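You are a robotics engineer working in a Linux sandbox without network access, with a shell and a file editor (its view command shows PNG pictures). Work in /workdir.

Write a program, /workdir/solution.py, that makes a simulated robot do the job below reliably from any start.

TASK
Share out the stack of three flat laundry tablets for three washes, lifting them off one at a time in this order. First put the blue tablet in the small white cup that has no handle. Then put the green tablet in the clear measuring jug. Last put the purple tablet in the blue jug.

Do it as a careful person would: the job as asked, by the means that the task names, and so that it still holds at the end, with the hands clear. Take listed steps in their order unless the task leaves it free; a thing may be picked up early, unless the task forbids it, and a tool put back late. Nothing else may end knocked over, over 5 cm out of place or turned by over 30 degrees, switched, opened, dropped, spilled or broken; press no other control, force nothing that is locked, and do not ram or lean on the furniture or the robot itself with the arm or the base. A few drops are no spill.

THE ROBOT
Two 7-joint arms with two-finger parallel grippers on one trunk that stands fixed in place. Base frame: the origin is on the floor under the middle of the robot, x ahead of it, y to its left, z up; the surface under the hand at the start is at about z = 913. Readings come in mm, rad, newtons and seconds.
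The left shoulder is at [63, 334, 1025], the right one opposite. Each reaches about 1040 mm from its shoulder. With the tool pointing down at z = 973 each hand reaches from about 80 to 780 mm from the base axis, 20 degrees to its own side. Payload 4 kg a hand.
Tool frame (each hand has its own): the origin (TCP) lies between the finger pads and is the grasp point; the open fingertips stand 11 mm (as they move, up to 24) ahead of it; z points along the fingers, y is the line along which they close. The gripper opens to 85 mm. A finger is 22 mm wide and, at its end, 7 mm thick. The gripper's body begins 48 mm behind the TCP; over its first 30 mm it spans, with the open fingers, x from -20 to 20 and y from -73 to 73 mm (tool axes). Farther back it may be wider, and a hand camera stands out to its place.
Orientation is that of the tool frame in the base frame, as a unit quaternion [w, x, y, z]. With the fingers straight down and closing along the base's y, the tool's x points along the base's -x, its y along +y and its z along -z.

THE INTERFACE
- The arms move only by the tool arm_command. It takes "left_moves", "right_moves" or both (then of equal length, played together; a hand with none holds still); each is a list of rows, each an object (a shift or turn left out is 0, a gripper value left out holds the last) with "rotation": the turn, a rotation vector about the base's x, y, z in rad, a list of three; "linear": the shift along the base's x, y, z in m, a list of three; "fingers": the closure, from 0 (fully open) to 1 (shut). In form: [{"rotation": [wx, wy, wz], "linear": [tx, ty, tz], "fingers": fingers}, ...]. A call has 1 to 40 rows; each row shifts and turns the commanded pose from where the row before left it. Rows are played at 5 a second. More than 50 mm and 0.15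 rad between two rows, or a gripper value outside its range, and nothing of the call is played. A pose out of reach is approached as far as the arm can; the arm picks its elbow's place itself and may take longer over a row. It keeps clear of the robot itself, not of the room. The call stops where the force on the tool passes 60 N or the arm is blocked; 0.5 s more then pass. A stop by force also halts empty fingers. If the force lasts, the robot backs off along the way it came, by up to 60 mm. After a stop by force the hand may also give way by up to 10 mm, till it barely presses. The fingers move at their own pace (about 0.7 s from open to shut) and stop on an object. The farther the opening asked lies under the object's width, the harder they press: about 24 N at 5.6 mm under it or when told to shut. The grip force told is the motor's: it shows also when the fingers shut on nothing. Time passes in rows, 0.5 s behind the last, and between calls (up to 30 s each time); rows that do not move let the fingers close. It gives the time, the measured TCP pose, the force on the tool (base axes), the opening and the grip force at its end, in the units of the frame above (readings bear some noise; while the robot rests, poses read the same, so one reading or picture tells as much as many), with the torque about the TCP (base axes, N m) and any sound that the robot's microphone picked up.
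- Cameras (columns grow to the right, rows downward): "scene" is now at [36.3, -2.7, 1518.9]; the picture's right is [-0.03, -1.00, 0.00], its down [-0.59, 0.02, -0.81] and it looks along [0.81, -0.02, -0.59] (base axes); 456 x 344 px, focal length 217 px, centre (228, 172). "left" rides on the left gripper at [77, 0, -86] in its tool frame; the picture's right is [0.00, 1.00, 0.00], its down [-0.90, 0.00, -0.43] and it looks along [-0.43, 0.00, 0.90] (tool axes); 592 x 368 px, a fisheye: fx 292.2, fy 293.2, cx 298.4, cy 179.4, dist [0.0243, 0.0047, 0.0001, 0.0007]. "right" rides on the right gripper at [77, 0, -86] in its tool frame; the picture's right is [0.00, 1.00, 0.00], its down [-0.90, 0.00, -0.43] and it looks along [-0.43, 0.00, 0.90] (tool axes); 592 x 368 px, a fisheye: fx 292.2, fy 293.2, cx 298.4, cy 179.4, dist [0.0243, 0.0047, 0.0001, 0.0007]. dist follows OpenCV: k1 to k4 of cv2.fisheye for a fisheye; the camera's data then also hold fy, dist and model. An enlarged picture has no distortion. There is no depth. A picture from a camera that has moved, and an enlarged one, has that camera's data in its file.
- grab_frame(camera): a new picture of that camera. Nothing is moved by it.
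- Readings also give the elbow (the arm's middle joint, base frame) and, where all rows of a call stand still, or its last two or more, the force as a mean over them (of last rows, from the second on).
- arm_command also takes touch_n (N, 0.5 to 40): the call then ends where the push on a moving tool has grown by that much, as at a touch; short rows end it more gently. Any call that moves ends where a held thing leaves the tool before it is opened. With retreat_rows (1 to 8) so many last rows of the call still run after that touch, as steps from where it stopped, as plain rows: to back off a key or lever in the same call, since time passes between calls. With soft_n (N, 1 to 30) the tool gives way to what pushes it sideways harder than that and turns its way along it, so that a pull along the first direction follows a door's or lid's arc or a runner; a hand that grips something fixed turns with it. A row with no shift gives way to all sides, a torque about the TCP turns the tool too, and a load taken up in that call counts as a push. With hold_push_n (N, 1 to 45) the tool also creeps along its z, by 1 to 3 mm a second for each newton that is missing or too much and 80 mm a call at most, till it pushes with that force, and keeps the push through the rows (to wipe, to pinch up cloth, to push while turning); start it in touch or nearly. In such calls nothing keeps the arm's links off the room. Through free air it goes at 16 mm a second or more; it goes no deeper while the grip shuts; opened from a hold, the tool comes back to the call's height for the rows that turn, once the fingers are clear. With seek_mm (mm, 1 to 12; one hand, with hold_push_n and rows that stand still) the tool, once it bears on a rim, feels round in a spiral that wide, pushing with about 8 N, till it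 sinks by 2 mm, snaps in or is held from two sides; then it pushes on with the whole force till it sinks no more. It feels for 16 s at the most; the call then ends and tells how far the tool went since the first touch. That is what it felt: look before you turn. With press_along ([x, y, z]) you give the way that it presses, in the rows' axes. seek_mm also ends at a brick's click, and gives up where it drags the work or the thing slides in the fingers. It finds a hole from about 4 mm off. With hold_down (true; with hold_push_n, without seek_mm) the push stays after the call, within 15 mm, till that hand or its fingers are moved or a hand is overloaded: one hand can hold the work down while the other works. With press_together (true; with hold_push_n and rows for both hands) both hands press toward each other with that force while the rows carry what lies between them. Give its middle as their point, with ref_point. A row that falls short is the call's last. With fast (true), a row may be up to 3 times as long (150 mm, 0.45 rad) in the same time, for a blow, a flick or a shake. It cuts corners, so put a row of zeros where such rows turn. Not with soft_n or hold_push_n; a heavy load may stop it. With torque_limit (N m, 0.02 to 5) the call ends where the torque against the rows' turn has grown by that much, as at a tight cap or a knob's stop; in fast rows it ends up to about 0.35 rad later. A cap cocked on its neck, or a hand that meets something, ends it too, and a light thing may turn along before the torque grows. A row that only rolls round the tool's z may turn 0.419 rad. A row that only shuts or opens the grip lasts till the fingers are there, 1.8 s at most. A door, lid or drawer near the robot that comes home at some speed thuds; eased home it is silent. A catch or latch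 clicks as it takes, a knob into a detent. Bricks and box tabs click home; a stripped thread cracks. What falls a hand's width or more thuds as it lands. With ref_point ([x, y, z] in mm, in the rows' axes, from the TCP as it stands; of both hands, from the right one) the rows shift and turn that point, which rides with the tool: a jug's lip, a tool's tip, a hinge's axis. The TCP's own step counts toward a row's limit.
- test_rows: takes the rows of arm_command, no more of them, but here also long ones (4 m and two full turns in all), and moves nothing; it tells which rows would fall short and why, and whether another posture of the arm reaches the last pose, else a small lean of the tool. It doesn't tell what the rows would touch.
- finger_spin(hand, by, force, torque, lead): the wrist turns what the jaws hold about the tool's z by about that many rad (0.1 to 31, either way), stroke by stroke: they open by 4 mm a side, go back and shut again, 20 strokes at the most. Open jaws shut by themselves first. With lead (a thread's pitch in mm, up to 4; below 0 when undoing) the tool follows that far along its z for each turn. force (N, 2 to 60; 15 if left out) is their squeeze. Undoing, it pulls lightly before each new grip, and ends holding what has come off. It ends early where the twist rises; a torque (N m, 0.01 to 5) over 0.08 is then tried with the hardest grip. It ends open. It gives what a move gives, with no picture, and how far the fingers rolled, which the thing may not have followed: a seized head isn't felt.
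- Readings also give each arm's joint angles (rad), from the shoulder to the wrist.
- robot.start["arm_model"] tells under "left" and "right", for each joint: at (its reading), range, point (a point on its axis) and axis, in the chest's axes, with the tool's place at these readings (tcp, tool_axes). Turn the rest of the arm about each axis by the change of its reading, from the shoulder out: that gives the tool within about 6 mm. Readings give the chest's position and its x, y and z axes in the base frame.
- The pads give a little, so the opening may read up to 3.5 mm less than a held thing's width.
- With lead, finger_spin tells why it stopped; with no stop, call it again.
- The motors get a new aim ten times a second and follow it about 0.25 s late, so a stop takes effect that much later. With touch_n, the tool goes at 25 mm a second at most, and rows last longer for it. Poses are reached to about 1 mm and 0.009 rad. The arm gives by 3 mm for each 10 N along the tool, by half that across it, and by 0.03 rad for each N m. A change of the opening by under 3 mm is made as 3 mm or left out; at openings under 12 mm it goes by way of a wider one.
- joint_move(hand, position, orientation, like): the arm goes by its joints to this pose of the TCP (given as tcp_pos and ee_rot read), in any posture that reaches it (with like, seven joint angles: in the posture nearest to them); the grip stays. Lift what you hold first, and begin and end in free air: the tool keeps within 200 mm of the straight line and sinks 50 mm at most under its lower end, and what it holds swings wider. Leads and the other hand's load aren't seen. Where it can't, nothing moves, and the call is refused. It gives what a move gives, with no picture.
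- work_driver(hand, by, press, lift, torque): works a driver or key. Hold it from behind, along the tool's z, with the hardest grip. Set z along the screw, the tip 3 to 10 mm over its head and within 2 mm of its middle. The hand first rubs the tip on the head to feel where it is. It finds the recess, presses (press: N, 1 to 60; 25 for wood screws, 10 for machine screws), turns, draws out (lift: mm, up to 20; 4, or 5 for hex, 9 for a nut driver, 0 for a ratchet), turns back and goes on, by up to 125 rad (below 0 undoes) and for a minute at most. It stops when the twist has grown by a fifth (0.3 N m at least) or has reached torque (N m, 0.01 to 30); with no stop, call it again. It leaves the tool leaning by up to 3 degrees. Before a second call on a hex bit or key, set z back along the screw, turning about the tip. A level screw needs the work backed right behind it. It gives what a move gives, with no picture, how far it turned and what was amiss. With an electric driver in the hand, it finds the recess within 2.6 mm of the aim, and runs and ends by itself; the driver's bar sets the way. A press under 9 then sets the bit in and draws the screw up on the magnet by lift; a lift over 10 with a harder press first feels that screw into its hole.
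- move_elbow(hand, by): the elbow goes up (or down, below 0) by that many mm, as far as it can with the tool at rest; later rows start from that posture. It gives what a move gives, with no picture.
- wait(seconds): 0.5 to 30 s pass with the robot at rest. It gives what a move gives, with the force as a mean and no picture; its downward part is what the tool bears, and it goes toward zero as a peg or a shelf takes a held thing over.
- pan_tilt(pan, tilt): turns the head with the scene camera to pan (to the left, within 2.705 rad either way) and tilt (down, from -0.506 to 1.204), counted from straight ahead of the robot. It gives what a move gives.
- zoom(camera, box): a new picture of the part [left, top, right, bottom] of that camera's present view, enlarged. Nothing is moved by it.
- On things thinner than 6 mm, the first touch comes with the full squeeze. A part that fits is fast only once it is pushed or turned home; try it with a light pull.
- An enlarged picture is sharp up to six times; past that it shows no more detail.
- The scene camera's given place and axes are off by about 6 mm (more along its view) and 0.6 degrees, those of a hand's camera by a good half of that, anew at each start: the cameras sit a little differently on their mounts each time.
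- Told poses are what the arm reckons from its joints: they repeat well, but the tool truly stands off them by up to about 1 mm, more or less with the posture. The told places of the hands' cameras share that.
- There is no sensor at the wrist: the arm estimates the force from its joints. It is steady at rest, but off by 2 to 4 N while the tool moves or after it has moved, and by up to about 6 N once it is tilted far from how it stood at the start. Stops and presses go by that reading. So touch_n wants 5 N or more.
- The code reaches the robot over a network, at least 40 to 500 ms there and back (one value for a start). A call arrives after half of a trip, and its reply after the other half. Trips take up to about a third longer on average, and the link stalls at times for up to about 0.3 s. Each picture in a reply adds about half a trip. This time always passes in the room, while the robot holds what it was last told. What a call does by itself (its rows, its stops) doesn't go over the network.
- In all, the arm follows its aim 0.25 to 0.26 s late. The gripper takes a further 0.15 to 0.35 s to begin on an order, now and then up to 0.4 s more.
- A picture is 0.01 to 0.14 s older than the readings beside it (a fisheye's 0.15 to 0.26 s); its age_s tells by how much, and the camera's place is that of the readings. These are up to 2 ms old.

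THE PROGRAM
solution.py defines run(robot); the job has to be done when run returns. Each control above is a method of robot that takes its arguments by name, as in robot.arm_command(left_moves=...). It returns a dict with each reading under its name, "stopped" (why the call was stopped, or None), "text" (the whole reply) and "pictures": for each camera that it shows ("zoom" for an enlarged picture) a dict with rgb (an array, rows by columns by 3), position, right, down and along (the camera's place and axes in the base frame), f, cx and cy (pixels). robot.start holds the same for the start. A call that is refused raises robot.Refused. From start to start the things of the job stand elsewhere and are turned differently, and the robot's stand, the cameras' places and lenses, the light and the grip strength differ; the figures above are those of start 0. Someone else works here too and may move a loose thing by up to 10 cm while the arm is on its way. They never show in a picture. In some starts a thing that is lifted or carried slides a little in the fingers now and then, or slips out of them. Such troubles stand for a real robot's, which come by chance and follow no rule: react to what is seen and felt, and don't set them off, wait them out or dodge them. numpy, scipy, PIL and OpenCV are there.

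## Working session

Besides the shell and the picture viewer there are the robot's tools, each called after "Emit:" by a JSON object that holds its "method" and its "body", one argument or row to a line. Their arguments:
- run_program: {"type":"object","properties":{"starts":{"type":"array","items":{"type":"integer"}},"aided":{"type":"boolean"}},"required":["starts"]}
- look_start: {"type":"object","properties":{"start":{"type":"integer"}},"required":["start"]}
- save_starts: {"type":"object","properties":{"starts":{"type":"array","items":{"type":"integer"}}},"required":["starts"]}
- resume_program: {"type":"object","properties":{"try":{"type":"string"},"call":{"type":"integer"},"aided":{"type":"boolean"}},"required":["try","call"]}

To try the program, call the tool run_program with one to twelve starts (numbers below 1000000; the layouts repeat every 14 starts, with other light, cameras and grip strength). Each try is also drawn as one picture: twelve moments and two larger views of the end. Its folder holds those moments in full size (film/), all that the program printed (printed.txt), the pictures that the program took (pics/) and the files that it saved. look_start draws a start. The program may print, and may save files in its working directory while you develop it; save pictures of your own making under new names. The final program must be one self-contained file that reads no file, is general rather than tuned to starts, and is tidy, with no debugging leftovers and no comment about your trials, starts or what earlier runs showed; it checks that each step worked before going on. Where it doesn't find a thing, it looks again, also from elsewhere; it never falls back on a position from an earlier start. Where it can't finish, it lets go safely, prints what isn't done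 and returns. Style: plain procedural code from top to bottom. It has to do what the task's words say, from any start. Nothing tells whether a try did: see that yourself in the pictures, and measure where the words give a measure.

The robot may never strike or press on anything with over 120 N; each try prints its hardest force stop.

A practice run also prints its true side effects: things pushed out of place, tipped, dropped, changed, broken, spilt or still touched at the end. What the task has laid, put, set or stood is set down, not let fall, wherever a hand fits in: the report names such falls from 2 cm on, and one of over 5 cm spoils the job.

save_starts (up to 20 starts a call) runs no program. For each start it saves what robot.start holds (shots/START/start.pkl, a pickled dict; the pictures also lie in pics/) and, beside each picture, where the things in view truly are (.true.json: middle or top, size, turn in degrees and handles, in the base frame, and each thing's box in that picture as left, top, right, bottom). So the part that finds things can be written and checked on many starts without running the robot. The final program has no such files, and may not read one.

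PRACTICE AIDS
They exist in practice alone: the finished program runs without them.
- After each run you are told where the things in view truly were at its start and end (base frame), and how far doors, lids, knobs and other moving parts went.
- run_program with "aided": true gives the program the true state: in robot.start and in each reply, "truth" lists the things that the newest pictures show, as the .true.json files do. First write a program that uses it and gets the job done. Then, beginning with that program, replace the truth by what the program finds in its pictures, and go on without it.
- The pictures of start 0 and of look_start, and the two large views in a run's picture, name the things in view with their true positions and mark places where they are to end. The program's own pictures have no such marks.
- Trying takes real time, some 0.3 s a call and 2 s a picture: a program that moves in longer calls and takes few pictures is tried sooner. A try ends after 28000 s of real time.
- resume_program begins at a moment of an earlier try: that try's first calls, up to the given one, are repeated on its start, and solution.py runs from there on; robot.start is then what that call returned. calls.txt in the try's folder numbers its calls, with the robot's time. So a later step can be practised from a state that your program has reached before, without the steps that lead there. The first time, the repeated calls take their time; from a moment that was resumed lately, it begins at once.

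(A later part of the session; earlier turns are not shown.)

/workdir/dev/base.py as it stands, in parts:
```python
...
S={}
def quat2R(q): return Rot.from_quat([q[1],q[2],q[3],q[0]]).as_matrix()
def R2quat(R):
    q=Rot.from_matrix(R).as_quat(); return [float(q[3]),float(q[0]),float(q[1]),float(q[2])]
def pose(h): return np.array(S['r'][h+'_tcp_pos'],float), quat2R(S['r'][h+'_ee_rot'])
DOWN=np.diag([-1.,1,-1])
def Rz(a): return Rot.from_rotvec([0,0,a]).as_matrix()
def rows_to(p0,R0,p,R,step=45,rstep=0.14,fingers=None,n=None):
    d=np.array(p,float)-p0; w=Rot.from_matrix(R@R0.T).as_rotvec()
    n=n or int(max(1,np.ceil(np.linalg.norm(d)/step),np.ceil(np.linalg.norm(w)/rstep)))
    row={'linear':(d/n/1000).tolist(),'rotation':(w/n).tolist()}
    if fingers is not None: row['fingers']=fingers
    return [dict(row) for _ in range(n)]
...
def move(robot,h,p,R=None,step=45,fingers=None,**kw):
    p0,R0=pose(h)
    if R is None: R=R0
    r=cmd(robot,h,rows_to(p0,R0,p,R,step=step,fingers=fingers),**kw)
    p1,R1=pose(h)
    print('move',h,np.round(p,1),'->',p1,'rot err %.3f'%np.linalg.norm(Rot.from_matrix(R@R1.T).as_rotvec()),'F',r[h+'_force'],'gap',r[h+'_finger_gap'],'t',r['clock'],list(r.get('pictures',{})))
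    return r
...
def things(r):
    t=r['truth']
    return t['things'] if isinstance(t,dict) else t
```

View /workdir/runs/002_start8/film.png

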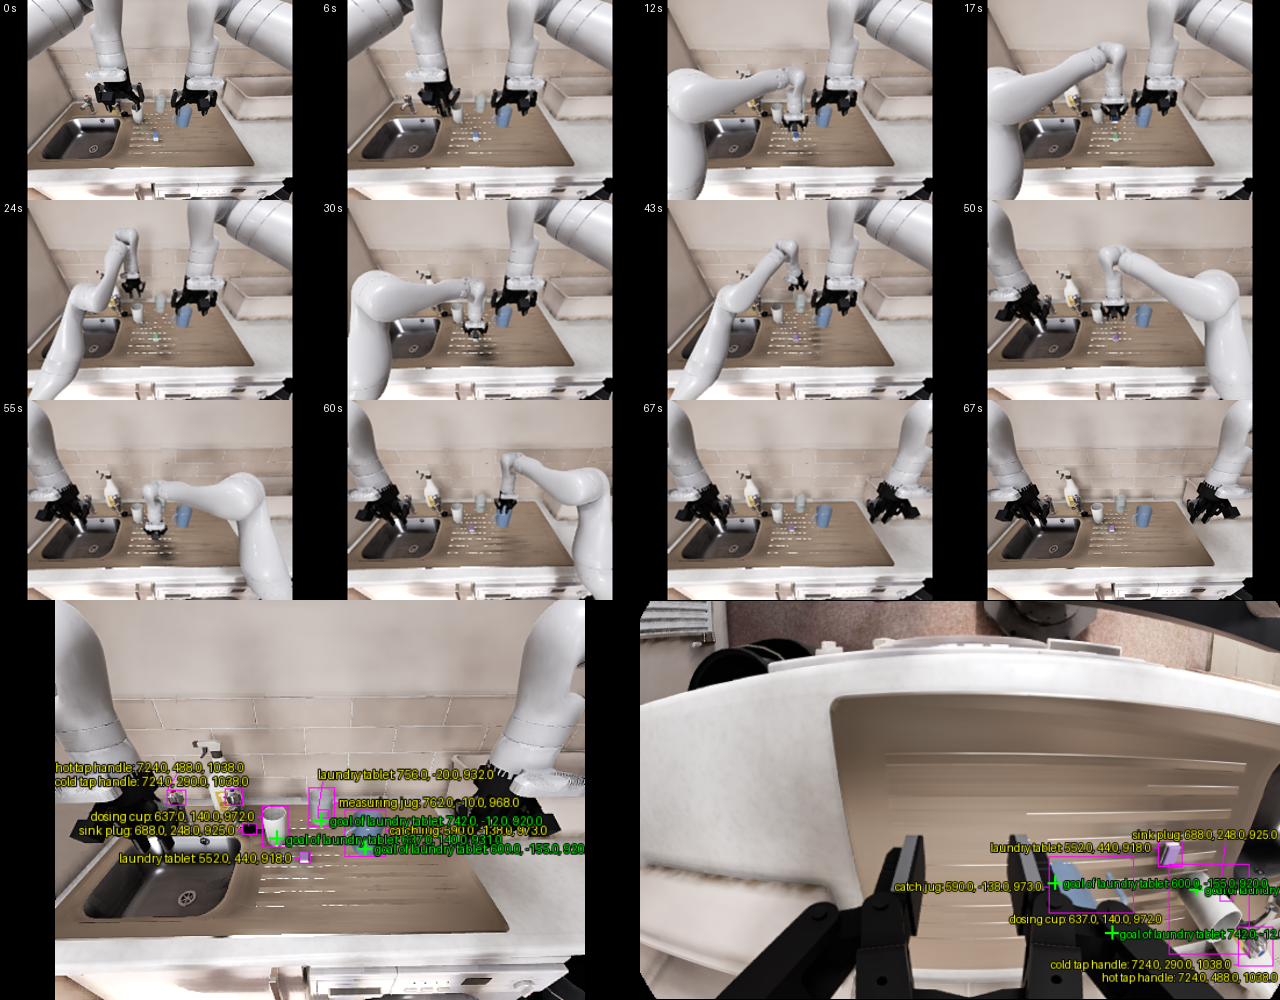

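```bash
cd /workdir; cat > dev/mont.py <<'EOF'
import sys,cv2,numpy as np,os
def mont(files,out,cols=3,w=592,h=368):
    ims=[]
    for f in files:
        im=cv2.imread(f) if isinstance(f,str) else f
        s=min(w/im.shape[1],h/im.shape[0]); im=cv2.resize(im,None,fx=s,fy=s,interpolation=cv2.INTER_AREA if s<1 else cv2.INTER_CUBIC)
        c=np.zeros((h,w,3),np.uint8); c[:min(h,im.shape[0]),:min(w,im.shape[1])]=im[:h,:w]
        if isinstance(f,str): cv2.putText(c,os.path.basename(f)[:-4],(4,16),0,0.5,(0,0,255),1)
        ims.append(c)
    while len(ims)%cols: ims.append(np.zeros_like(ims[0]))
    cv2.imwrite(out,np.vstack([np.hstack(ims[i:i+cols]) for i in range(0,len(ims),cols)]))
if __name__=='__main__':
    mont(sys.argv[3:],sys.argv[1],int(sys.argv[2]))
EOF
cd runs/002_start8/pics; python3 ../../../dev/mont.py /workdir/view/a.png 3 010_left.png 013_left.png 016_left.png 020_left.png 022_left.png 027_left.png 039_left.png 046_left.png 050_right.png 052_right.png 059_right.png 069_zoom.png; cat 069_zoom.json; python3 -c "
import cv2;print(cv2.imread('069_zoom.png').shape)"
```

```text
{"position": [36.4, -1.2, 1519.1], "right": [-0.0127, -0.9999, 0.0], "down": [-0.5837, 0.0074, -0.812], "along": [0.8119, -0.0103, -0.5837], "f": 601.2, "cx": 222.3, "cy": 92.2, "age_s": 0.014}(344, 456, 3)
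```

View /workdir/view/a.png

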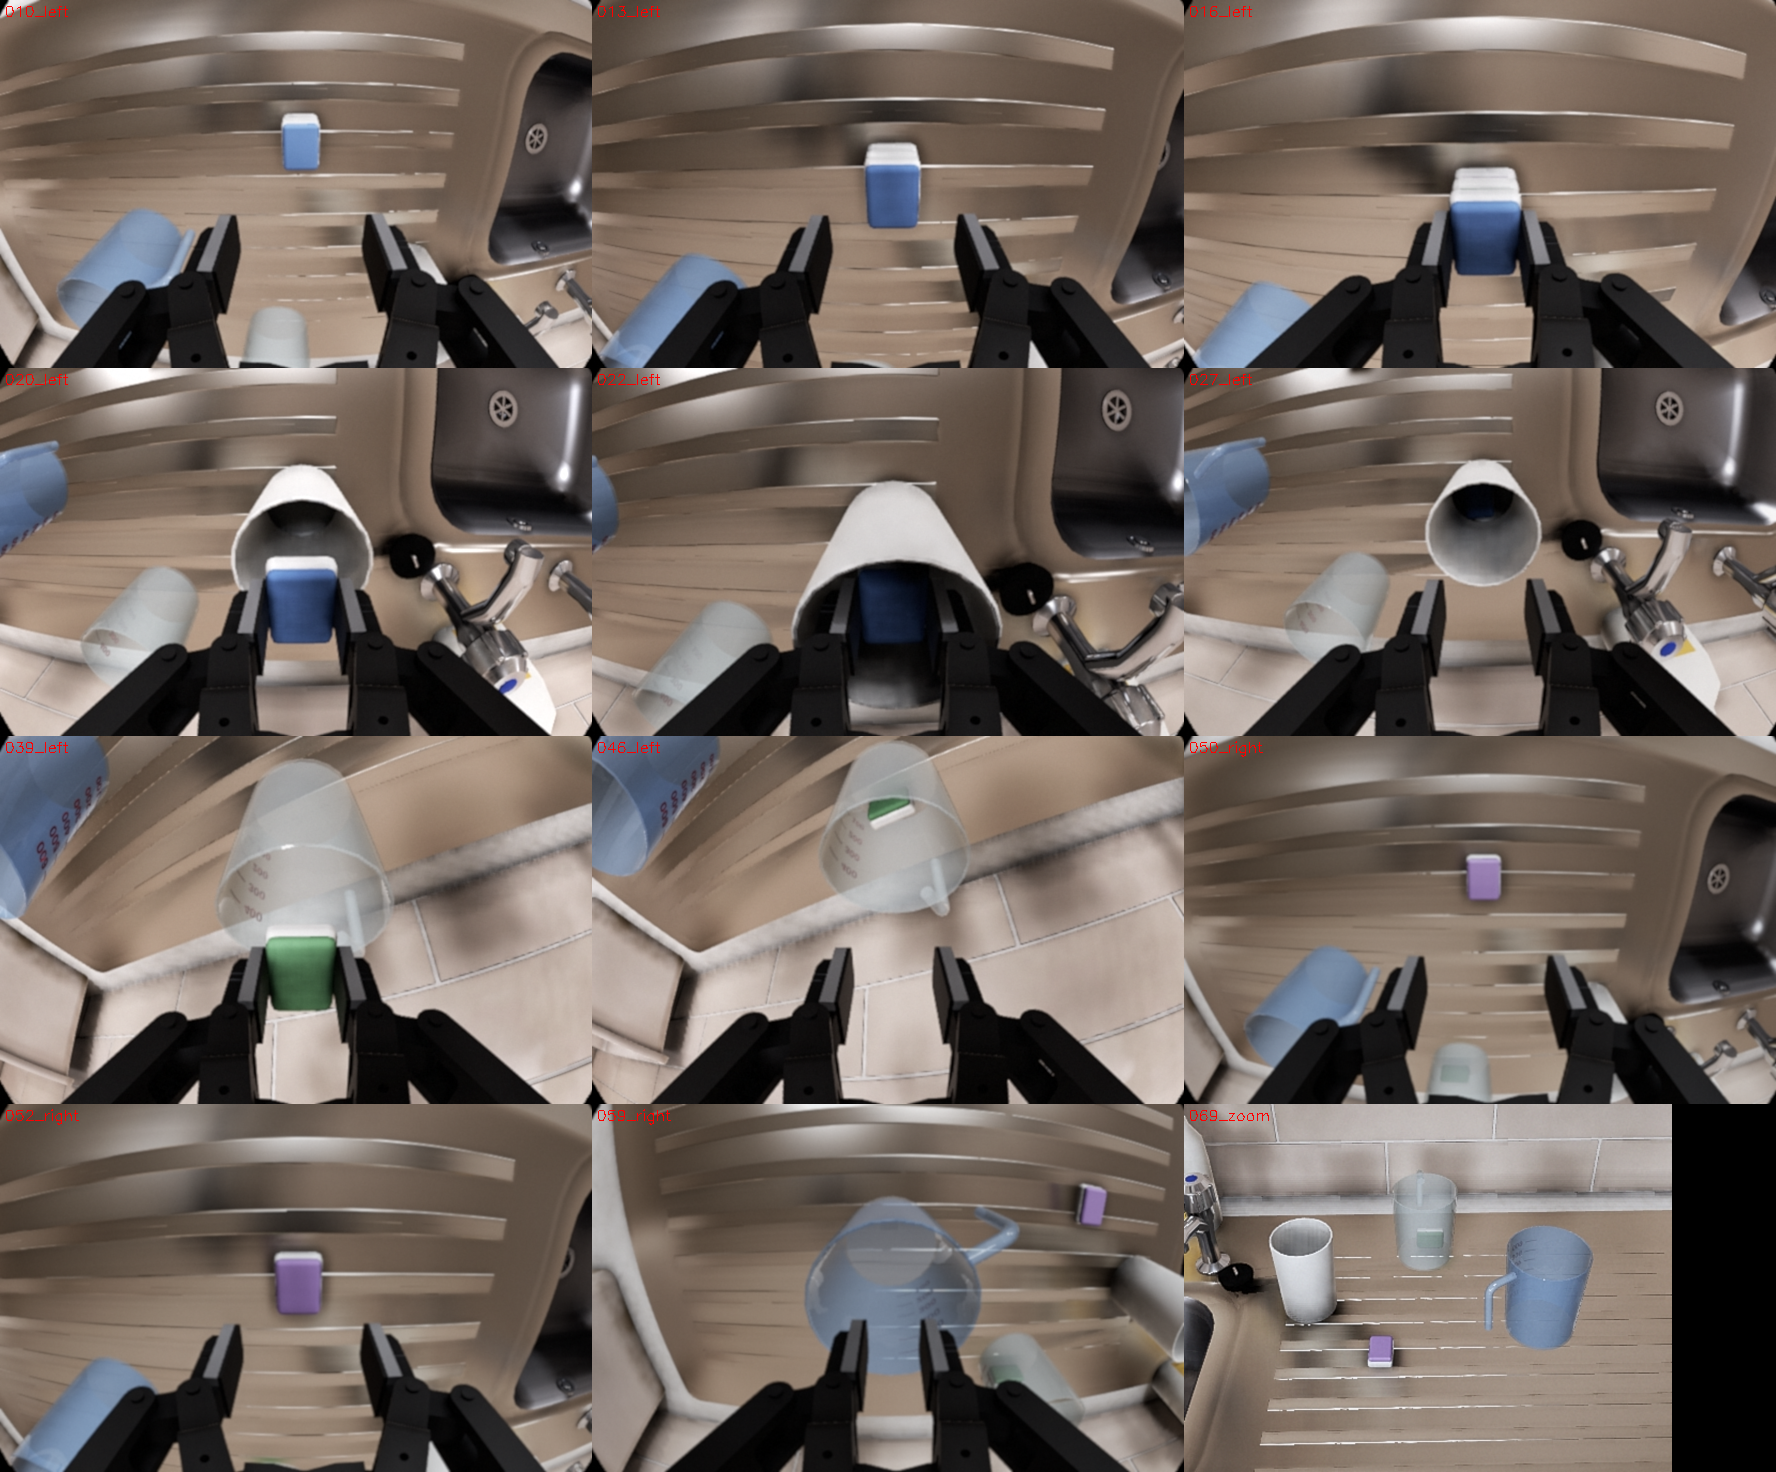

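```bash
cd /workdir; cat > dev/e2.py <<'EOF'
def box_at(P,p,half):
    d=np.array(p)-P['position']; z=d@P['along']
    u=P['cx']+P['f']*(d@P['right'])/z; v=P['cy']+P['f']*(d@P['down'])/z
    w=P['f']*half/z
    return [float(u-w*1.3256),float(v-w),float(u+w*1.3256),float(v+w)]
def run(robot):
    S['r']=robot.start
    T=things(robot.start)
    c=np.array([t for t in T if t['name']=='laundry tablet'][0]['centre'])
    pl,Rl=pose('left'); pr,Rr=pose('right')
    a=rows_to(pl,Rl,[280,290,1230],Rz(0.1)@DOWN,n=6); b=rows_to(pr,Rr,[280,-290,1230],Rz(-0.1)@DOWN,n=6)
    print(robot.test_rows(left_moves=a,right_moves=b))
    S['r']=robot.arm_command(left_moves=a,right_moves=b); print(S['r']['text'])
    S['r']=robot.pan_tilt(pan=0.0,tilt=0.75)
    r=robot.grab_frame(camera='scene'); P=r['pictures']['scene']; print(r.keys()); print(r['truth'])
    r=robot.zoom(camera='scene',box=box_at(P,[c[0]+280,c[1]+330,1040],170)); print(r['truth'])
    robot.zoom(camera='scene',box=box_at(P,[c[0]+100,c[1],950],400))
    for p,t,a in (([c[0]+60,c[1]+330,1200],30,0.1),([c[0]+150,c[1]+150,1200],25,0.7),([c[0]+150,c[1]+330,1290],15,0.1)):
        R=Rz(a)@Rot.from_rotvec([0,-np.radians(t),0]).as_matrix()@DOWN
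        move(robot,'left',p,R)
        r=robot.grab_frame(camera='left'); print(r['truth'])
    move(robot,'left',[280,290,1230],Rz(0.1)@DOWN)
    # fingertip height
    for f in (0.647,0.45):
        for dx in (0,20):
            move(robot,'right',[c[0]-80+dx,c[1]-70,950],DOWN,fingers=f)
            r=move(robot,'right',[c[0]-80+dx,c[1]-70,930],DOWN,step=1.5,touch_n=6)
            r=robot.wait(seconds=0.5); S['r']=r; print('touch',r['right_tcp_pos'],r['right_force'],r['right_finger_gap'])
    move(robot,'right',[c[0]-80,c[1]-70,1200],DOWN,fingers=0.647)
    # hand profile
    p=np.array([400,20,1230.]); ray=p-P['position']; ray[1]=0; ray/=np.linalg.norm(ray)
    z=np.array([0,1.,0])
    for x in (-ray,np.cross(ray,z)*np.sign(np.cross(ray,z)[2])):
        R=np.column_stack([x,np.cross(z,x),z])
        try: S['r']=robot.joint_move(hand='right',position=p.tolist(),orientation=R2quat(R))
        except robot.Refused as e: print('refused',e); continue
        r=robot.zoom(camera='scene',box=box_at(P,p-70*z,110)); print('profile',S['r']['right_tcp_pos'],S['r']['right_ee_rot'],S['r']['right_finger_gap'])
EOF
cat dev/base.py dev/e2.py > solution.py
```

```text
(no output)
```

Emit:
{"method": "run_program", "body": {
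  "starts": [12],
  "aided": true
}}

```text
start 12: the program ran to its end; ended at 46 s after 30 calls; force stops 0; side effects: none; picture: runs/003_start12/film.png
truly, at the start (base frame, mm): laundry tablet middle [480.0, -30.0, 940.0], turned 180.0 degrees; dosing cup middle [703.0, 300.0, 972.0], turned -170.0 degrees; laundry tablet middle [480.0, -30.0, 929.0], turned 180.0 degrees; measuring jug middle [768.0, -19.0, 968.0], turned -39.0 degrees; laundry tablet middle [480.0, -30.0, 918.0], turned 180.0 degrees; catch jug middle [488.0, -389.0, 973.0], turned 156.0 degrees; cold tap handle middle [724.0, 240.0, 1038.0], turned to 0.0 degrees (shut 0.0, open 180.0)
truly, at the end (base frame, mm): laundry tablet middle [480.0, -30.0, 940.0], turned 180.0 degrees; dosing cup middle [703.0, 300.0, 972.0], turned -170.0 degrees; laundry tablet middle [480.0, -30.0, 929.0], turned 180.0 degrees; measuring jug middle [768.0, -19.0, 968.0], turned -39.0 degrees; laundry tablet middle [480.0, -30.0, 918.0], turned 180.0 degrees; catch jug middle [488.0, -389.0, 973.0], turned 156.0 degrees; cold tap handle middle [724.0, 240.0, 1038.0], turned to 0.0 degrees (shut 0.0, open 180.0)
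truly, parts that move: cold tap handle turns from 0 (shut) to 180 (open) degrees: 0 at the start, 0 to 0 on the way, 0 at the end; stain remover trigger turns from 0 (shut) to 24 (open) degrees: -0 at the start, -0 to -0 on the way, -0 at the end; hot tap handle turns from 0 (shut) to 180 (open) degrees: 0 at the start, 0 to 0 on the way, 0 at the end; detergent drawer slides from 0 (shut) to 150 (open) mm: 0 at the start, 0 to 0 on the way, 0 at the end; washer spin speed button slides from 0 (shut) to 3 (open) mm: -0 at the start, -0 to -0 on the way, -0 at the end; washer extra rinse button slides from 0 (shut) to 3 (open) mm: -0 at the start, -0 to -0 on the way, -0 at the end; washer start button slides from 0 (shut) to 3 (open) mm: -0 at the start, -0 to -0 on the way, -0 at the end
]], 'moves': 'turns', 'axis': [0.0, 0.0, 1.0], 'pivot': [724.0, 438.0, 1033.0], 'now': 0.0, 'shut_open': [0.0, 180.0]}, {'name': 'stain remover spray bottle', 'centre': [812.0, 305.0, 1058.0], 'size': [114.0, 58.0, 290.0], 'yaw': -83.0, 'tilt': 0, 'foot_top_z': [913.0, 1203.0]}, {'name': 'sink plug', 'centre': [688.0, 198.0, 925.0], 'size': [48.0, 48.0, 23.0], 'yaw': -150.0, 'tilt': 0, 'foot_top_z': [913.0, 936.0]}]
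move left [ 280  290 1230] -> [ 280.7  289.2 1230.4] rot err 0.008 F [-0.5, 1.2, -0.8] gap 85.2 t 12.0 []
move right [ 400. -100.  950.] -> [ 400.1 -100.1  948.3] rot err 0.007 F [1.1, -1.7, -1.0] gap 29.5 t 14.3 []
STOP stopped in row 13 (right hand): the force on the tool changed by as much as was asked; the commanded pose now lies on the row's line, as far along as the tool got
move right [ 400. -100.  930.] -> [400.3 -99.4 936.5] rot err 0.003 F [1.3, 0.1, 0.2] gap 29.5 t 17.6 []
touch [400.4, -99.3, 936.5] [1.4, 0.1, -0.6] 29.5
move right [ 420. -100.  950.] -> [ 419.4 -100.7  949.8] rot err 0.006 F [2.7, -1.5, -1.1] gap 29.5 t 19.4 []
STOP stopped in row 11 (right hand): the force on the tool changed by as much as was asked; the commanded pose now lies on the row's line, as far along as the tool got
move right [ 420. -100.  930.] -> [420.  -99.5 936.5] rot err 0.006 F [1.8, -2.0, 1.8] gap 29.5 t 22.2 []
touch [420.1, -99.4, 936.5] [1.9, -1.7, 1.4] 29.5
move right [ 400. -100.  950.] -> [ 399.6 -100.6  949.9] rot err 0.010 F [3.4, 0.0, -0.8] gap 46.8 t 24.5 []
STOP stopped in row 13 (right hand): the force on the tool changed by as much as was asked; the commanded pose now lies on the row's line, as far along as the tool got
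move right [ 400. -100.  930.] -> [ 399.5 -100.7  934.4] rot err 0.003 F [3.2, -1.6, 0.9] gap 46.8 t 27.7 []
touch [399.5, -100.7, 934.5] [3.2, -1.7, 0.5] 46.8
move right [ 420. -100.  950.] -> [420.7 -99.7 949.5] rot err 0.005 F [1.5, -0.7, -0.2] gap 46.8 t 29.5 []
STOP stopped in row 14 (right hand): the force on the tool changed by as much as was asked; the commanded pose now lies on the row's line, as far along as the tool got
move right [ 420. -100.  930.] -> [420.1 -99.3 934.6] rot err 0.006 F [3.9, -0.4, 1.3] gap 46.8 t 32.9 []
touch [420.1, -99.3, 934.6] [4.0, -0.6, 0.8] 46.8
move right [ 400. -100. 1200.] -> [ 399.5 -100.8 1199.8] rot err 0.009 F [3.5, -2.9, -1.9] gap 29.5 t 35.7 []
profile [399.9, 20.4, 1229.6] [-0.224, 0.225, 0.67, 0.671] 29.5
profile [400.3, 20.1, 1230.4] [-0.632, 0.633, 0.318, 0.317] 29.5
```

```bash
cd /workdir/runs/003_start12; head -32 printed.txt | cut -c1-260; ls pics | grep png; cd pics; python3 ../../../dev/mont.py /workdir/view/a.png 3 $(ls *.png | grep -v ^000)
```

```text
{'stopped': None, 'text': 'every row is in reach', 'every row is in reach': '', 'truth': [{'name': 'laundry tablet', 'centre': [480.0, -30.0, 940.0], 'size': [40.0, 30.0, 11.0], 'yaw': 180.0, 'tilt': 0, 'foot_top_z': [935.0, 946.0]}, {'name': 'dosing cup', 'ce
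clock: 1.8
left_tcp_pos: [279.7, 290.5, 1229.7]
left_ee_rot: [-0.001, -0.05, 0.999, 0.001]
left_force: [0.2, -0.8, 0.0]
left_wrist_torque: [0.07, 0.13, 0.16]
left_finger_gap: 85.2
left_gripper_force: 0.1
left_joint angles: [0.26, -0.18, 0.063, 1.424, 0.012, 1.897, 2.848]
left_elbow: [-11.1, 354.0, 1439.0]
right_tcp_pos: [280.2, -290.0, 1229.8]
right_ee_rot: [0.001, 0.049, 0.999, 0.003]
right_force: [0.9, -0.8, -2.2]
right_wrist_torque: [0.14, 0.33, 0.11]
right_finger_gap: 85.2
right_gripper_force: 0.1
right_joint angles: [0.36, -0.185, 0.136, 1.429, 0.023, 1.894, 2.824]
right_elbow: [-9.9, -361.9, 1439.0]
left joints allow a turn about the tool's z of: [0.175, -6.283]
right joints allow a turn about the tool's z of: [6.283, -0.349]
chest position: [0.4, -0.1, 1025.0]
chest axes: [[1.0, 0.0, -0.0002], [0.0, 1.0, 0.0], [0.0002, 0.0, 1.0]]
head pan, tilt: [-0.154, 0.724]
dict_keys(['stopped', 'text', 'taken', 'truth', 'pictures'])
[{'name': 'laundry tablet', 'centre': [480.0, -30.0, 940.0], 'size': [40.0, 30.0, 11.0], 'yaw': 180.0, 'tilt': 0, 'foot_top_z': [935.0, 946.0]}, {'name': 'dosing cup', 'centre': [703.0, 300.0, 972.0], 'size': [76.0, 74.0, 118.0], 'yaw': -170.0, 'tilt': 0, 'foo
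[{'name': 'laundry tablet', 'centre': [480.0, -30.0, 940.0], 'size': [40.0, 30.0, 11.0], 'yaw': 180.0, 'tilt': 0, 'foot_top_z': [935.0, 946.0]}, {'name': 'dosing cup', 'centre': [703.0, 300.0, 972.0], 'size': [76.0, 74.0, 118.0], 'yaw': -170.0, 'tilt': 0, 'foo
move left [ 540.  300. 1200.] -> [ 540.3  300.6 1200.5] rot err 0.005 F [-1.2, 1.6, -0.8] gap 85.2 t 4.9 []
[{'name': 'laundry tablet', 'centre': [480.0, -30.0, 940.0], 'size': [40.0, 30.0, 11.0], 'yaw': 180.0, 'tilt': 0, 'foot_top_z': [935.0, 946.0]}, {'name': 'dosing cup', 'centre': [703.0, 300.0, 972.0], 'size': [76.0, 74.0, 118.0], 'yaw': -170.0, 'tilt': 0, 'foo
move left [ 630.  120. 1200.] -> [ 629.3  119.4 1200.3] rot err 0.009 F [1.0, 2.3, 0.1] gap 85.2 t 6.9 []
[{'name': 'laundry tablet', 'centre': [480.0, -30.0, 940.0], 'size': [40.0, 30.0, 11.0], 'yaw': 180.0, 'tilt': 0, 'foot_top_z': [935.0, 946.0]}, {'name': 'dosing cup', 'centre': [703.0, 300.0, 972.0], 'size': [76.0, 74.0, 118.0], 'yaw': -170.0, 'tilt': 0, 'foo
move left [ 630.  300. 1290.] -> [ 629.1  276.5 1275.4] rot err 0.081 F [-0.3, 1.3, -0.7] gap 85.2 t 8.7 []
[{'name': 'laundry tablet', 'centre': [480.0, -30.0, 940.0], 'size': [40.0, 30.0, 11.0], 'yaw': 180.0, 'tilt': 0, 'foot_top_z': [935.0, 946.0]}, {'name': 'dosing cup', 'centre': [703.0, 300.0, 972.0], 'size': [76.0, 74.0, 118.0], 'yaw': -170.0, 'tilt': 0, 'foo
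000_left.png
000_right.png
000_scene.png
004_scene.png
005_zoom.png
006_zoom.png
008_left.png
010_left.png
013_left.png
034_zoom.png
036_zoom.png
```

View /workdir/view/a.png

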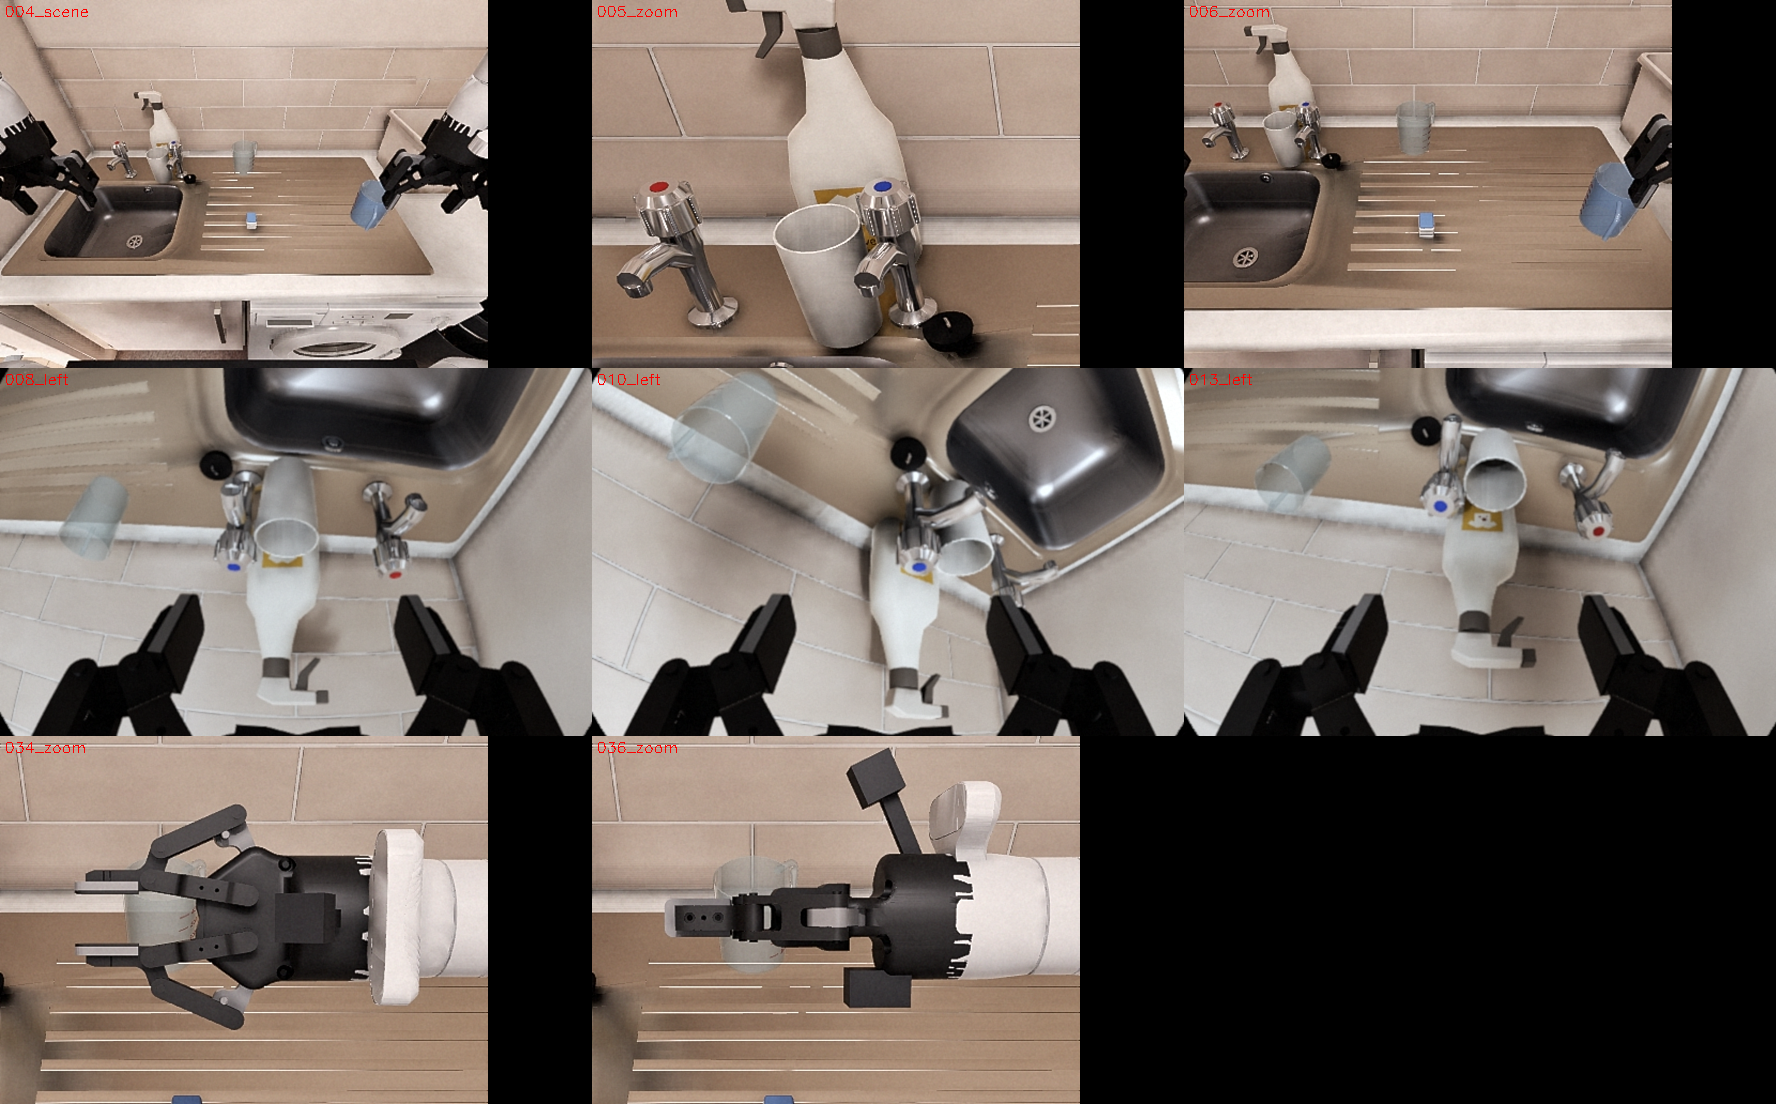

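```bash
cd /workdir/runs/003_start12; grep -o "{'name': '[a-z ]*', 'centre[^}]*}" printed.txt | sort | uniq | cut -c1-200; cat > /tmp/g.py <<'EOF'
import cv2,json,numpy as np,sys
sys.path.insert(0,'/workdir/dev')
from base import quat2R
outs=[]
for f,p,q,ax in (('034',[399.9, 20.4, 1229.6],[-0.224, 0.225, 0.67, 0.671],1),('036',[400.3, 20.1, 1230.4],[-0.632, 0.633, 0.318, 0.317],0)):
    im=cv2.imread(f'pics/{f}_zoom.png'); P={k:np.array(v) for k,v in json.load(open(f'pics/{f}_zoom.json')).items()}
    R=quat2R(q); s=3.5
    Z,A=np.meshgrid(40-np.arange(0,250,1/s),110-np.arange(0,200,1/s))
    X=np.array(p)+Z[...,None]*R[:,2]+A[...,None]*R[:,ax]-P['position']
    z=X@P['along']; u=P['cx']+P['f']*(X@P['right'])/z-.5; v=P['cy']+P['f']*(X@P['down'])/z-.5
    o=cv2.remap(im,u.astype('f4'),v.astype('f4'),cv2.INTER_CUBIC)
    o=(255*(o/255.)**0.6).astype('u1')
    for zz in range(40,-210,-20):
        x=int((40-zz)*s); cv2.line(o,(x,0),(x,o.shape[0]),(0,255,0),1); cv2.putText(o,str(zz),(x+2,12),0,0.4,(0,0,255))
    for a in range(100,-90,-20):
        y=int((110-a)*s); cv2.line(o,(0,y),(o.shape[1],y),(0,255,0),1); cv2.putText(o,str(a),(2,y-2),0,0.4,(0,0,255))
    outs.append(o)
cv2.imwrite('/workdir/view/a.png',np.hstack(outs))
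EOF
python3 /tmp/g.py
```

```text
{'name': 'catch jug', 'centre': [488.0, -389.0, 973.0], 'size': [140.0, 98.0, 120.0], 'yaw': 156.0, 'tilt': 0, 'foot_top_z': [913.0, 1033.0], 'handles': [[431.0, -363.0, 983.0]]}
{'name': 'cold tap handle', 'centre': [724.0, 240.0, 1038.0], 'handles': [[724.0, 240.0, 1040.0]], 'moves': 'turns', 'axis': [0.0, 0.0, 1.0], 'pivot': [724.0, 240.0, 1033.0], 'now': 0.0, 'shut_open': 
{'name': 'dosing cup', 'centre': [703.0, 300.0, 972.0], 'size': [76.0, 74.0, 118.0], 'yaw': -170.0, 'tilt': 0, 'foot_top_z': [913.0, 1031.0]}
{'name': 'hot tap handle', 'centre': [724.0, 438.0, 1038.0], 'handles': [[724.0, 438.0, 1040.0]], 'moves': 'turns', 'axis': [0.0, 0.0, 1.0], 'pivot': [724.0, 438.0, 1033.0], 'now': 0.0, 'shut_open': [
{'name': 'laundry tablet', 'centre': [480.0, -30.0, 918.0], 'size': [40.0, 30.0, 11.0], 'yaw': 180.0, 'tilt': 0, 'foot_top_z': [913.0, 924.0]}
{'name': 'laundry tablet', 'centre': [480.0, -30.0, 929.0], 'size': [40.0, 30.0, 11.0], 'yaw': 180.0, 'tilt': 0, 'foot_top_z': [924.0, 935.0]}
{'name': 'laundry tablet', 'centre': [480.0, -30.0, 940.0], 'size': [40.0, 30.0, 11.0], 'yaw': 180.0, 'tilt': 0, 'foot_top_z': [935.0, 946.0]}
{'name': 'measuring jug', 'centre': [768.0, -19.0, 968.0], 'size': [130.0, 88.0, 110.0], 'yaw': -39.0, 'tilt': 0, 'foot_top_z': [913.0, 1023.0], 'handles': [[812.0, -55.0, 977.0]]}
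{'name': 'sink plug', 'centre': [688.0, 198.0, 925.0], 'size': [48.0, 48.0, 23.0], 'yaw': -150.0, 'tilt': 0, 'foot_top_z': [913.0, 936.0]}
{'name': 'stain remover spray bottle', 'centre': [812.0, 305.0, 1058.0], 'size': [114.0, 58.0, 290.0], 'yaw': -83.0, 'tilt': 0, 'foot_top_z': [913.0, 1203.0]}
{'name': 'stain remover trigger', 'centre': [808.0, 336.0, 1166.0], 'handles': [[807.0, 343.0, 1157.0]], 'moves': 'turns', 'axis': [-0.99, -0.12, 0.0], 'pivot': [809.0, 327.0, 1187.0], 'now': -0.0, 's
```

View /workdir/view/a.png

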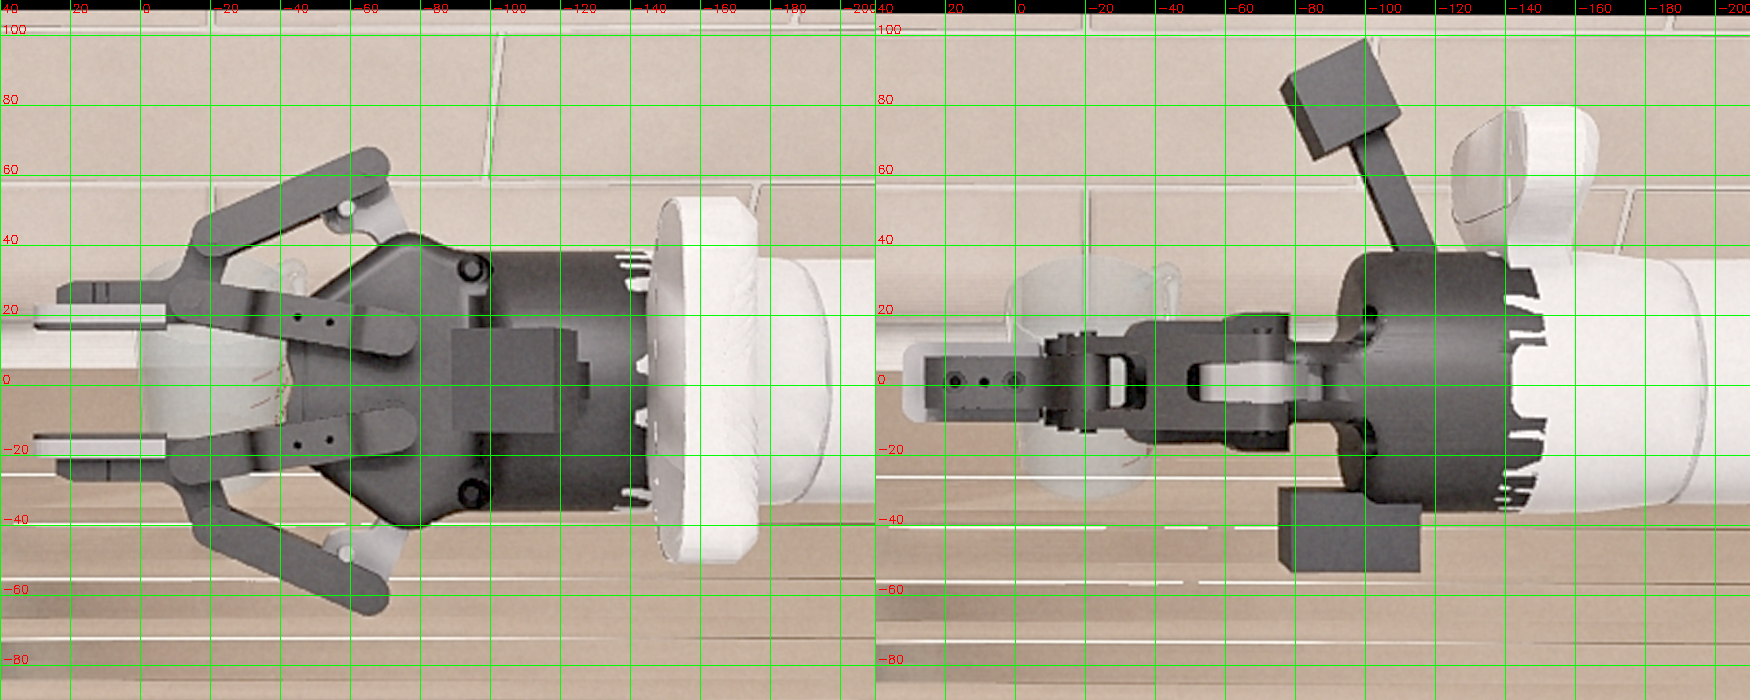

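```bash
cd /workdir; cat > dev/e3.py <<'EOF'
import numpy as np, pickle
from scipy.spatial.transform import Rotation
TOP=913.
SIDE={'left':1,'right':-1}
NOW={}; LOG=[]
VES={'dosing cup':(0,1031),'measuring jug':(20,1023),'catch jug':(20,1033)}
DEPTH={'dosing cup':14,'measuring jug':14,'catch jug':14}
def shoulder(h): return np.array([63,334*SIDE[h],1025.])
def frame(yaw,lean): return Rotation.from_euler('ZY',[yaw,-lean]).as_matrix()@np.diag([-1.,1,-1])
def tool(h):
    w,x,y,z=NOW[h+'_ee_rot']; return np.array(NOW[h+'_tcp_pos']),Rotation.from_quat([x,y,z,w]).as_matrix()
def bearing(h,p): d=np.array(p[:2])-shoulder(h)[:2]; return np.arctan2(d[1],d[0])
def rows_to(h,p,yaw,lean,step=40,gap=None,n=None):
    p0,R0=tool(h); y0=np.arctan2(-R0[0,1],R0[1,1]); y0=SIDE[h]*((SIDE[h]*y0+1.9)%(2*np.pi)-1.9)
    l0=np.arctan2(R0[:2,2]@[np.cos(y0),np.sin(y0)],-R0[2,2])
    n=n or int(np.ceil(max(np.linalg.norm(p-p0)/step,(abs(yaw-y0)+abs(lean-l0))/0.12,1)))
    rows=[]
    for k in range(1,n+1):
        R=frame(y0+(yaw-y0)*k/n,l0+(lean-l0)*k/n)
        rows.append({'linear':((p-p0)/n/1000).tolist(),'rotation':Rotation.from_matrix(R@R0.T).as_rotvec().tolist()}); R0=R
        if gap is not None: rows[-1]['fingers']=1-gap/85.3
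    return rows
def move(robot,h,p,yaw,lean,step=40,gap=None,**kw):
    p=np.array(p,float); r=robot.arm_command(**{h+'_moves':rows_to(h,p,yaw,lean,step,gap)},**kw); NOW.update(r)
    p1,R1=tool(h); e=np.linalg.norm(p1-p); a=np.linalg.norm(Rotation.from_matrix(frame(yaw,lean)@R1.T).as_rotvec())
    if r['stopped'] or e>2.5 or a>0.02: print('  MOVE',h,p.round(),p1,'%.3f'%a,r['stopped'],r[h+'_finger_gap'],r['clock'],[l for l in r['text'].split('\n') if 'sound' in l or 'heard' in l],r[h+'_joint angles'])
    return r
def grip(robot,h,gap):
    NOW.update(robot.arm_command(**{h+'_moves':[{'fingers':1-gap/85.3}]})); return NOW[h+'_finger_gap']
def snap(robot,cam,tag,box=None):
    r=robot.zoom(camera=cam,box=box) if box else robot.grab_frame(camera=cam)
    LOG.append(dict(tag=tag,cam=cam,pic=list(r['pictures'].values())[0],truth=r['truth'],now={k:v for k,v in NOW.items() if k not in('pictures','truth','text','arm_model')}))
    return r
def box_at(P,p,half):
    d=np.array(p)-P['position']; z=d@P['along']
    u=P['cx']+P['f']*(d@P['right'])/z; v=P['cy']+P['f']*(d@P['down'])/z; w=P['f']*half/z
    return [float(u-w*1.3256),float(v-w),float(u+w*1.3256),float(v+w)]
def rim(r,name,old=None):
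    for t in r['truth']:
        if t['name']==name:
            a=np.radians(t['yaw']); return np.append(np.array(t['centre'][:2])-VES[name][0]*np.array([np.cos(a),np.sin(a)]),VES[name][1])
    return old
def tablet(r,ves,near=None):
    ts=[t for t in r['truth'] if t['name']=='laundry tablet' and all(np.linalg.norm(np.array(t['centre'][:2])-v[:2])>36 for v in ves.values())]
    return ts
def reach(h,p,yaw,lean): return np.linalg.norm(p-309.5*frame(yaw,lean)[:,2]-shoulder(h))
def least_lean(h,tipf,yaw,lo):
    for l in np.radians(np.arange(lo,50,2)):
        if reach(h,tipf(frame(yaw,l)[:,2]),yaw,l)<712: return l
    return l
def park(robot,h): move(robot,h,[250,320*SIDE[h],1250],0.3*SIDE[h],0,gap=30)
def job(robot):
    NOW.update(robot.start)
    for h in SIDE:
        LOG.append(dict(tag='start',cam=h,pic=robot.start['pictures'][h],truth=robot.start['truth'],now={k:v for k,v in NOW.items() if k not in('pictures','truth','text','arm_model')}))
    NOW.update(robot.arm_command(**{h+'_moves':rows_to(h,np.array([250,320*SIDE[h],1250.]),0.3*SIDE[h],0,gap=30,n=8) for h in SIDE}))
    print(NOW['left_elbow'],NOW['right_elbow'],NOW['stopped'])
    NOW.update(robot.pan_tilt(pan=0.0,tilt=0.8))
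    r=snap(robot,'scene','survey'); P=r['pictures']['scene']
    ves={n:rim(r,n) for n in VES}
    for y in (210,-210): snap(robot,'scene','tile',box_at(P,[600,y,940],290))
    last=None
    for k,name in enumerate(VES):
        h='left' if ves[name][1]>-20 else 'right'
        if last and last!=h: park(robot,last)
        last=h; s=SIDE[h]
        if k==0: t=max(tablet(r,ves),key=lambda t:t['centre'][2]); home=np.array(t['centre'])
        c=home-[0,0,11*k]; yaw=0.
        for attempt in range(6):
            a=bearing(h,c); yaw=a+s*((s*(yaw-a)-0.1)%np.pi+0.1)
            p=c+[0,0,135]; l=least_lean(h,lambda z:p,yaw,0)
            if np.linalg.norm(tool(h)[0][:2]-c[:2])>30: move(robot,h,[p[0],p[1],max(p[2],1100)],yaw,least_lean(h,lambda z:np.array([p[0],p[1],1100]),yaw,0),gap=55)
            else: move(robot,h,p,yaw,l,gap=55)
            r=snap(robot,h,f'hover{k}')
            ts=tablet(r,ves)
            if not ts: ts=tablet(snap(robot,'scene',f'lost{k}'),ves)
            if not ts: print('no tablet'); return
            t=min(ts,key=lambda t:np.linalg.norm(np.array(t['centre'])-c)) if attempt==0 and False else None
            away=[t for t in ts if np.linalg.norm(np.array(t['centre'][:2])-home[:2])>12]
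            t=max(away or ts,key=lambda t:t['centre'][2])
            if np.linalg.norm(np.array(t['centre'])-c)>4: print('  tablet now',ts)
            if t['tilt'] not in(0,180): print('  odd pose'); return
            d=np.linalg.norm(np.array(t['centre'])-c); c=np.array(t['centre']); y1=np.radians(t['yaw'])
            if d>10 or abs(np.sin(y1-yaw))>0.1: yaw=y1; continue
            move(robot,h,c+[0,0,50],yaw,0); r=snap(robot,h,f'low{k}')
            if attempt==0 and k!=1: snap(robot,h,f'lowzoom{k}',[170,130,430,292])
            if not any(np.linalg.norm(np.array(t['centre'])-c)<4 for t in tablet(r,ves)): print('  moved at low'); continue
            move(robot,h,c+[0,0,5.5-8+23.6],yaw,0,step=5,touch_n=8); r=snap(robot,h,f'around{k}')
            if not any(np.linalg.norm(np.array(t['centre'])-c)<4 for t in tablet(r,ves)): print('  moved at around'); continue
            g=grip(robot,h,25); print(k,h,'gap',g,NOW[h+'_gripper_force'],NOW['clock'])
            if g<27: continue
            if move(robot,h,c+[0,0,50],yaw,0,step=10)['stopped']: snap(robot,h,f'slip{k}'); continue
            snap(robot,h,f'held{k}')
            p=np.array([c[0],c[1],1105.])
            if move(robot,h,p,yaw,least_lean(h,lambda z:p,yaw,0),step=30)['stopped']: snap(robot,h,f'slip{k}'); continue
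            ok=False
            for again in range(4):
                v=ves[name]; vy=bearing(h,v)+s*0.17; l=least_lean(h,lambda z:v-(80+23.6)*z,vy,12); z=frame(vy,l)[:,2]
                if move(robot,h,v-(80+23.6)*z,vy,l,step=30)['stopped']: break
                r=snap(robot,h,f'over{k}'); ves[name]=rim(r,name,v)
                if np.linalg.norm(ves[name]-v)>3: print('  vessel moved at over',v,ves[name]); continue
                if move(robot,h,v-(22+23.6)*z,vy,l,step=15)['stopped']: break
                r=snap(robot,h,f'near{k}'); ves[name]=rim(r,name,v)
                print('   held',[t for t in r['truth'] if t['name']=='laundry tablet' and t['centre'][2]>1000],(v-25*z).round(),np.degrees([vy,l]).round())
                if np.linalg.norm(ves[name]-v)>3: print('  vessel moved at near',v,ves[name]); continue
                if move(robot,h,v+(DEPTH[name]/np.cos(l)-23.6)*z,vy,l,step=5,touch_n=8)['stopped']: break
                r=snap(robot,h,f'in{k}'); ves[name]=rim(r,name,v)
                if np.linalg.norm(ves[name]-v)>3: print('  vessel moved at in',v,ves[name]); move(robot,h,v-(80+23.6)*z,vy,l); continue
                ok=True; break
            if not ok:
                snap(robot,h,f'slip{k}'); park(robot,h); r=snap(robot,'scene',f'lost{k}',box_at(P,[600,0,940],400)); ts=tablet(r,ves); print('  after slip',ts)
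                away=[t for t in ts if np.linalg.norm(np.array(t['centre'][:2])-home[:2])>12]
                if away: c=np.array(away[0]['centre']); yaw=np.radians(away[0]['yaw'])
                if c[2]<900: return
                continue
            grip(robot,h,34.5); print('   released',NOW[h+'_finger_gap'],[l for l in NOW['text'].split('\n') if 'sound' in l or 'hear' in l or 'thud' in l])
            move(robot,h,v-(30+23.6)*z,vy,l,step=15)
            p=v+[0,0,110]; l2=least_lean(h,lambda z:p,vy,0)
            if l2>l: p=v-(80+23.6)*z; l2=l
            move(robot,h,p,vy,l2)
            r=snap(robot,h,f'done{k}')
            break
    park(robot,last); snap(robot,'scene','end',box_at(P,[600,0,940],400))
def run(robot):
    try: job(robot)
    finally: pickle.dump(LOG,open('log.pkl','wb'))
EOF
cp dev/e3.py solution.py
```

```text
(no output)
```

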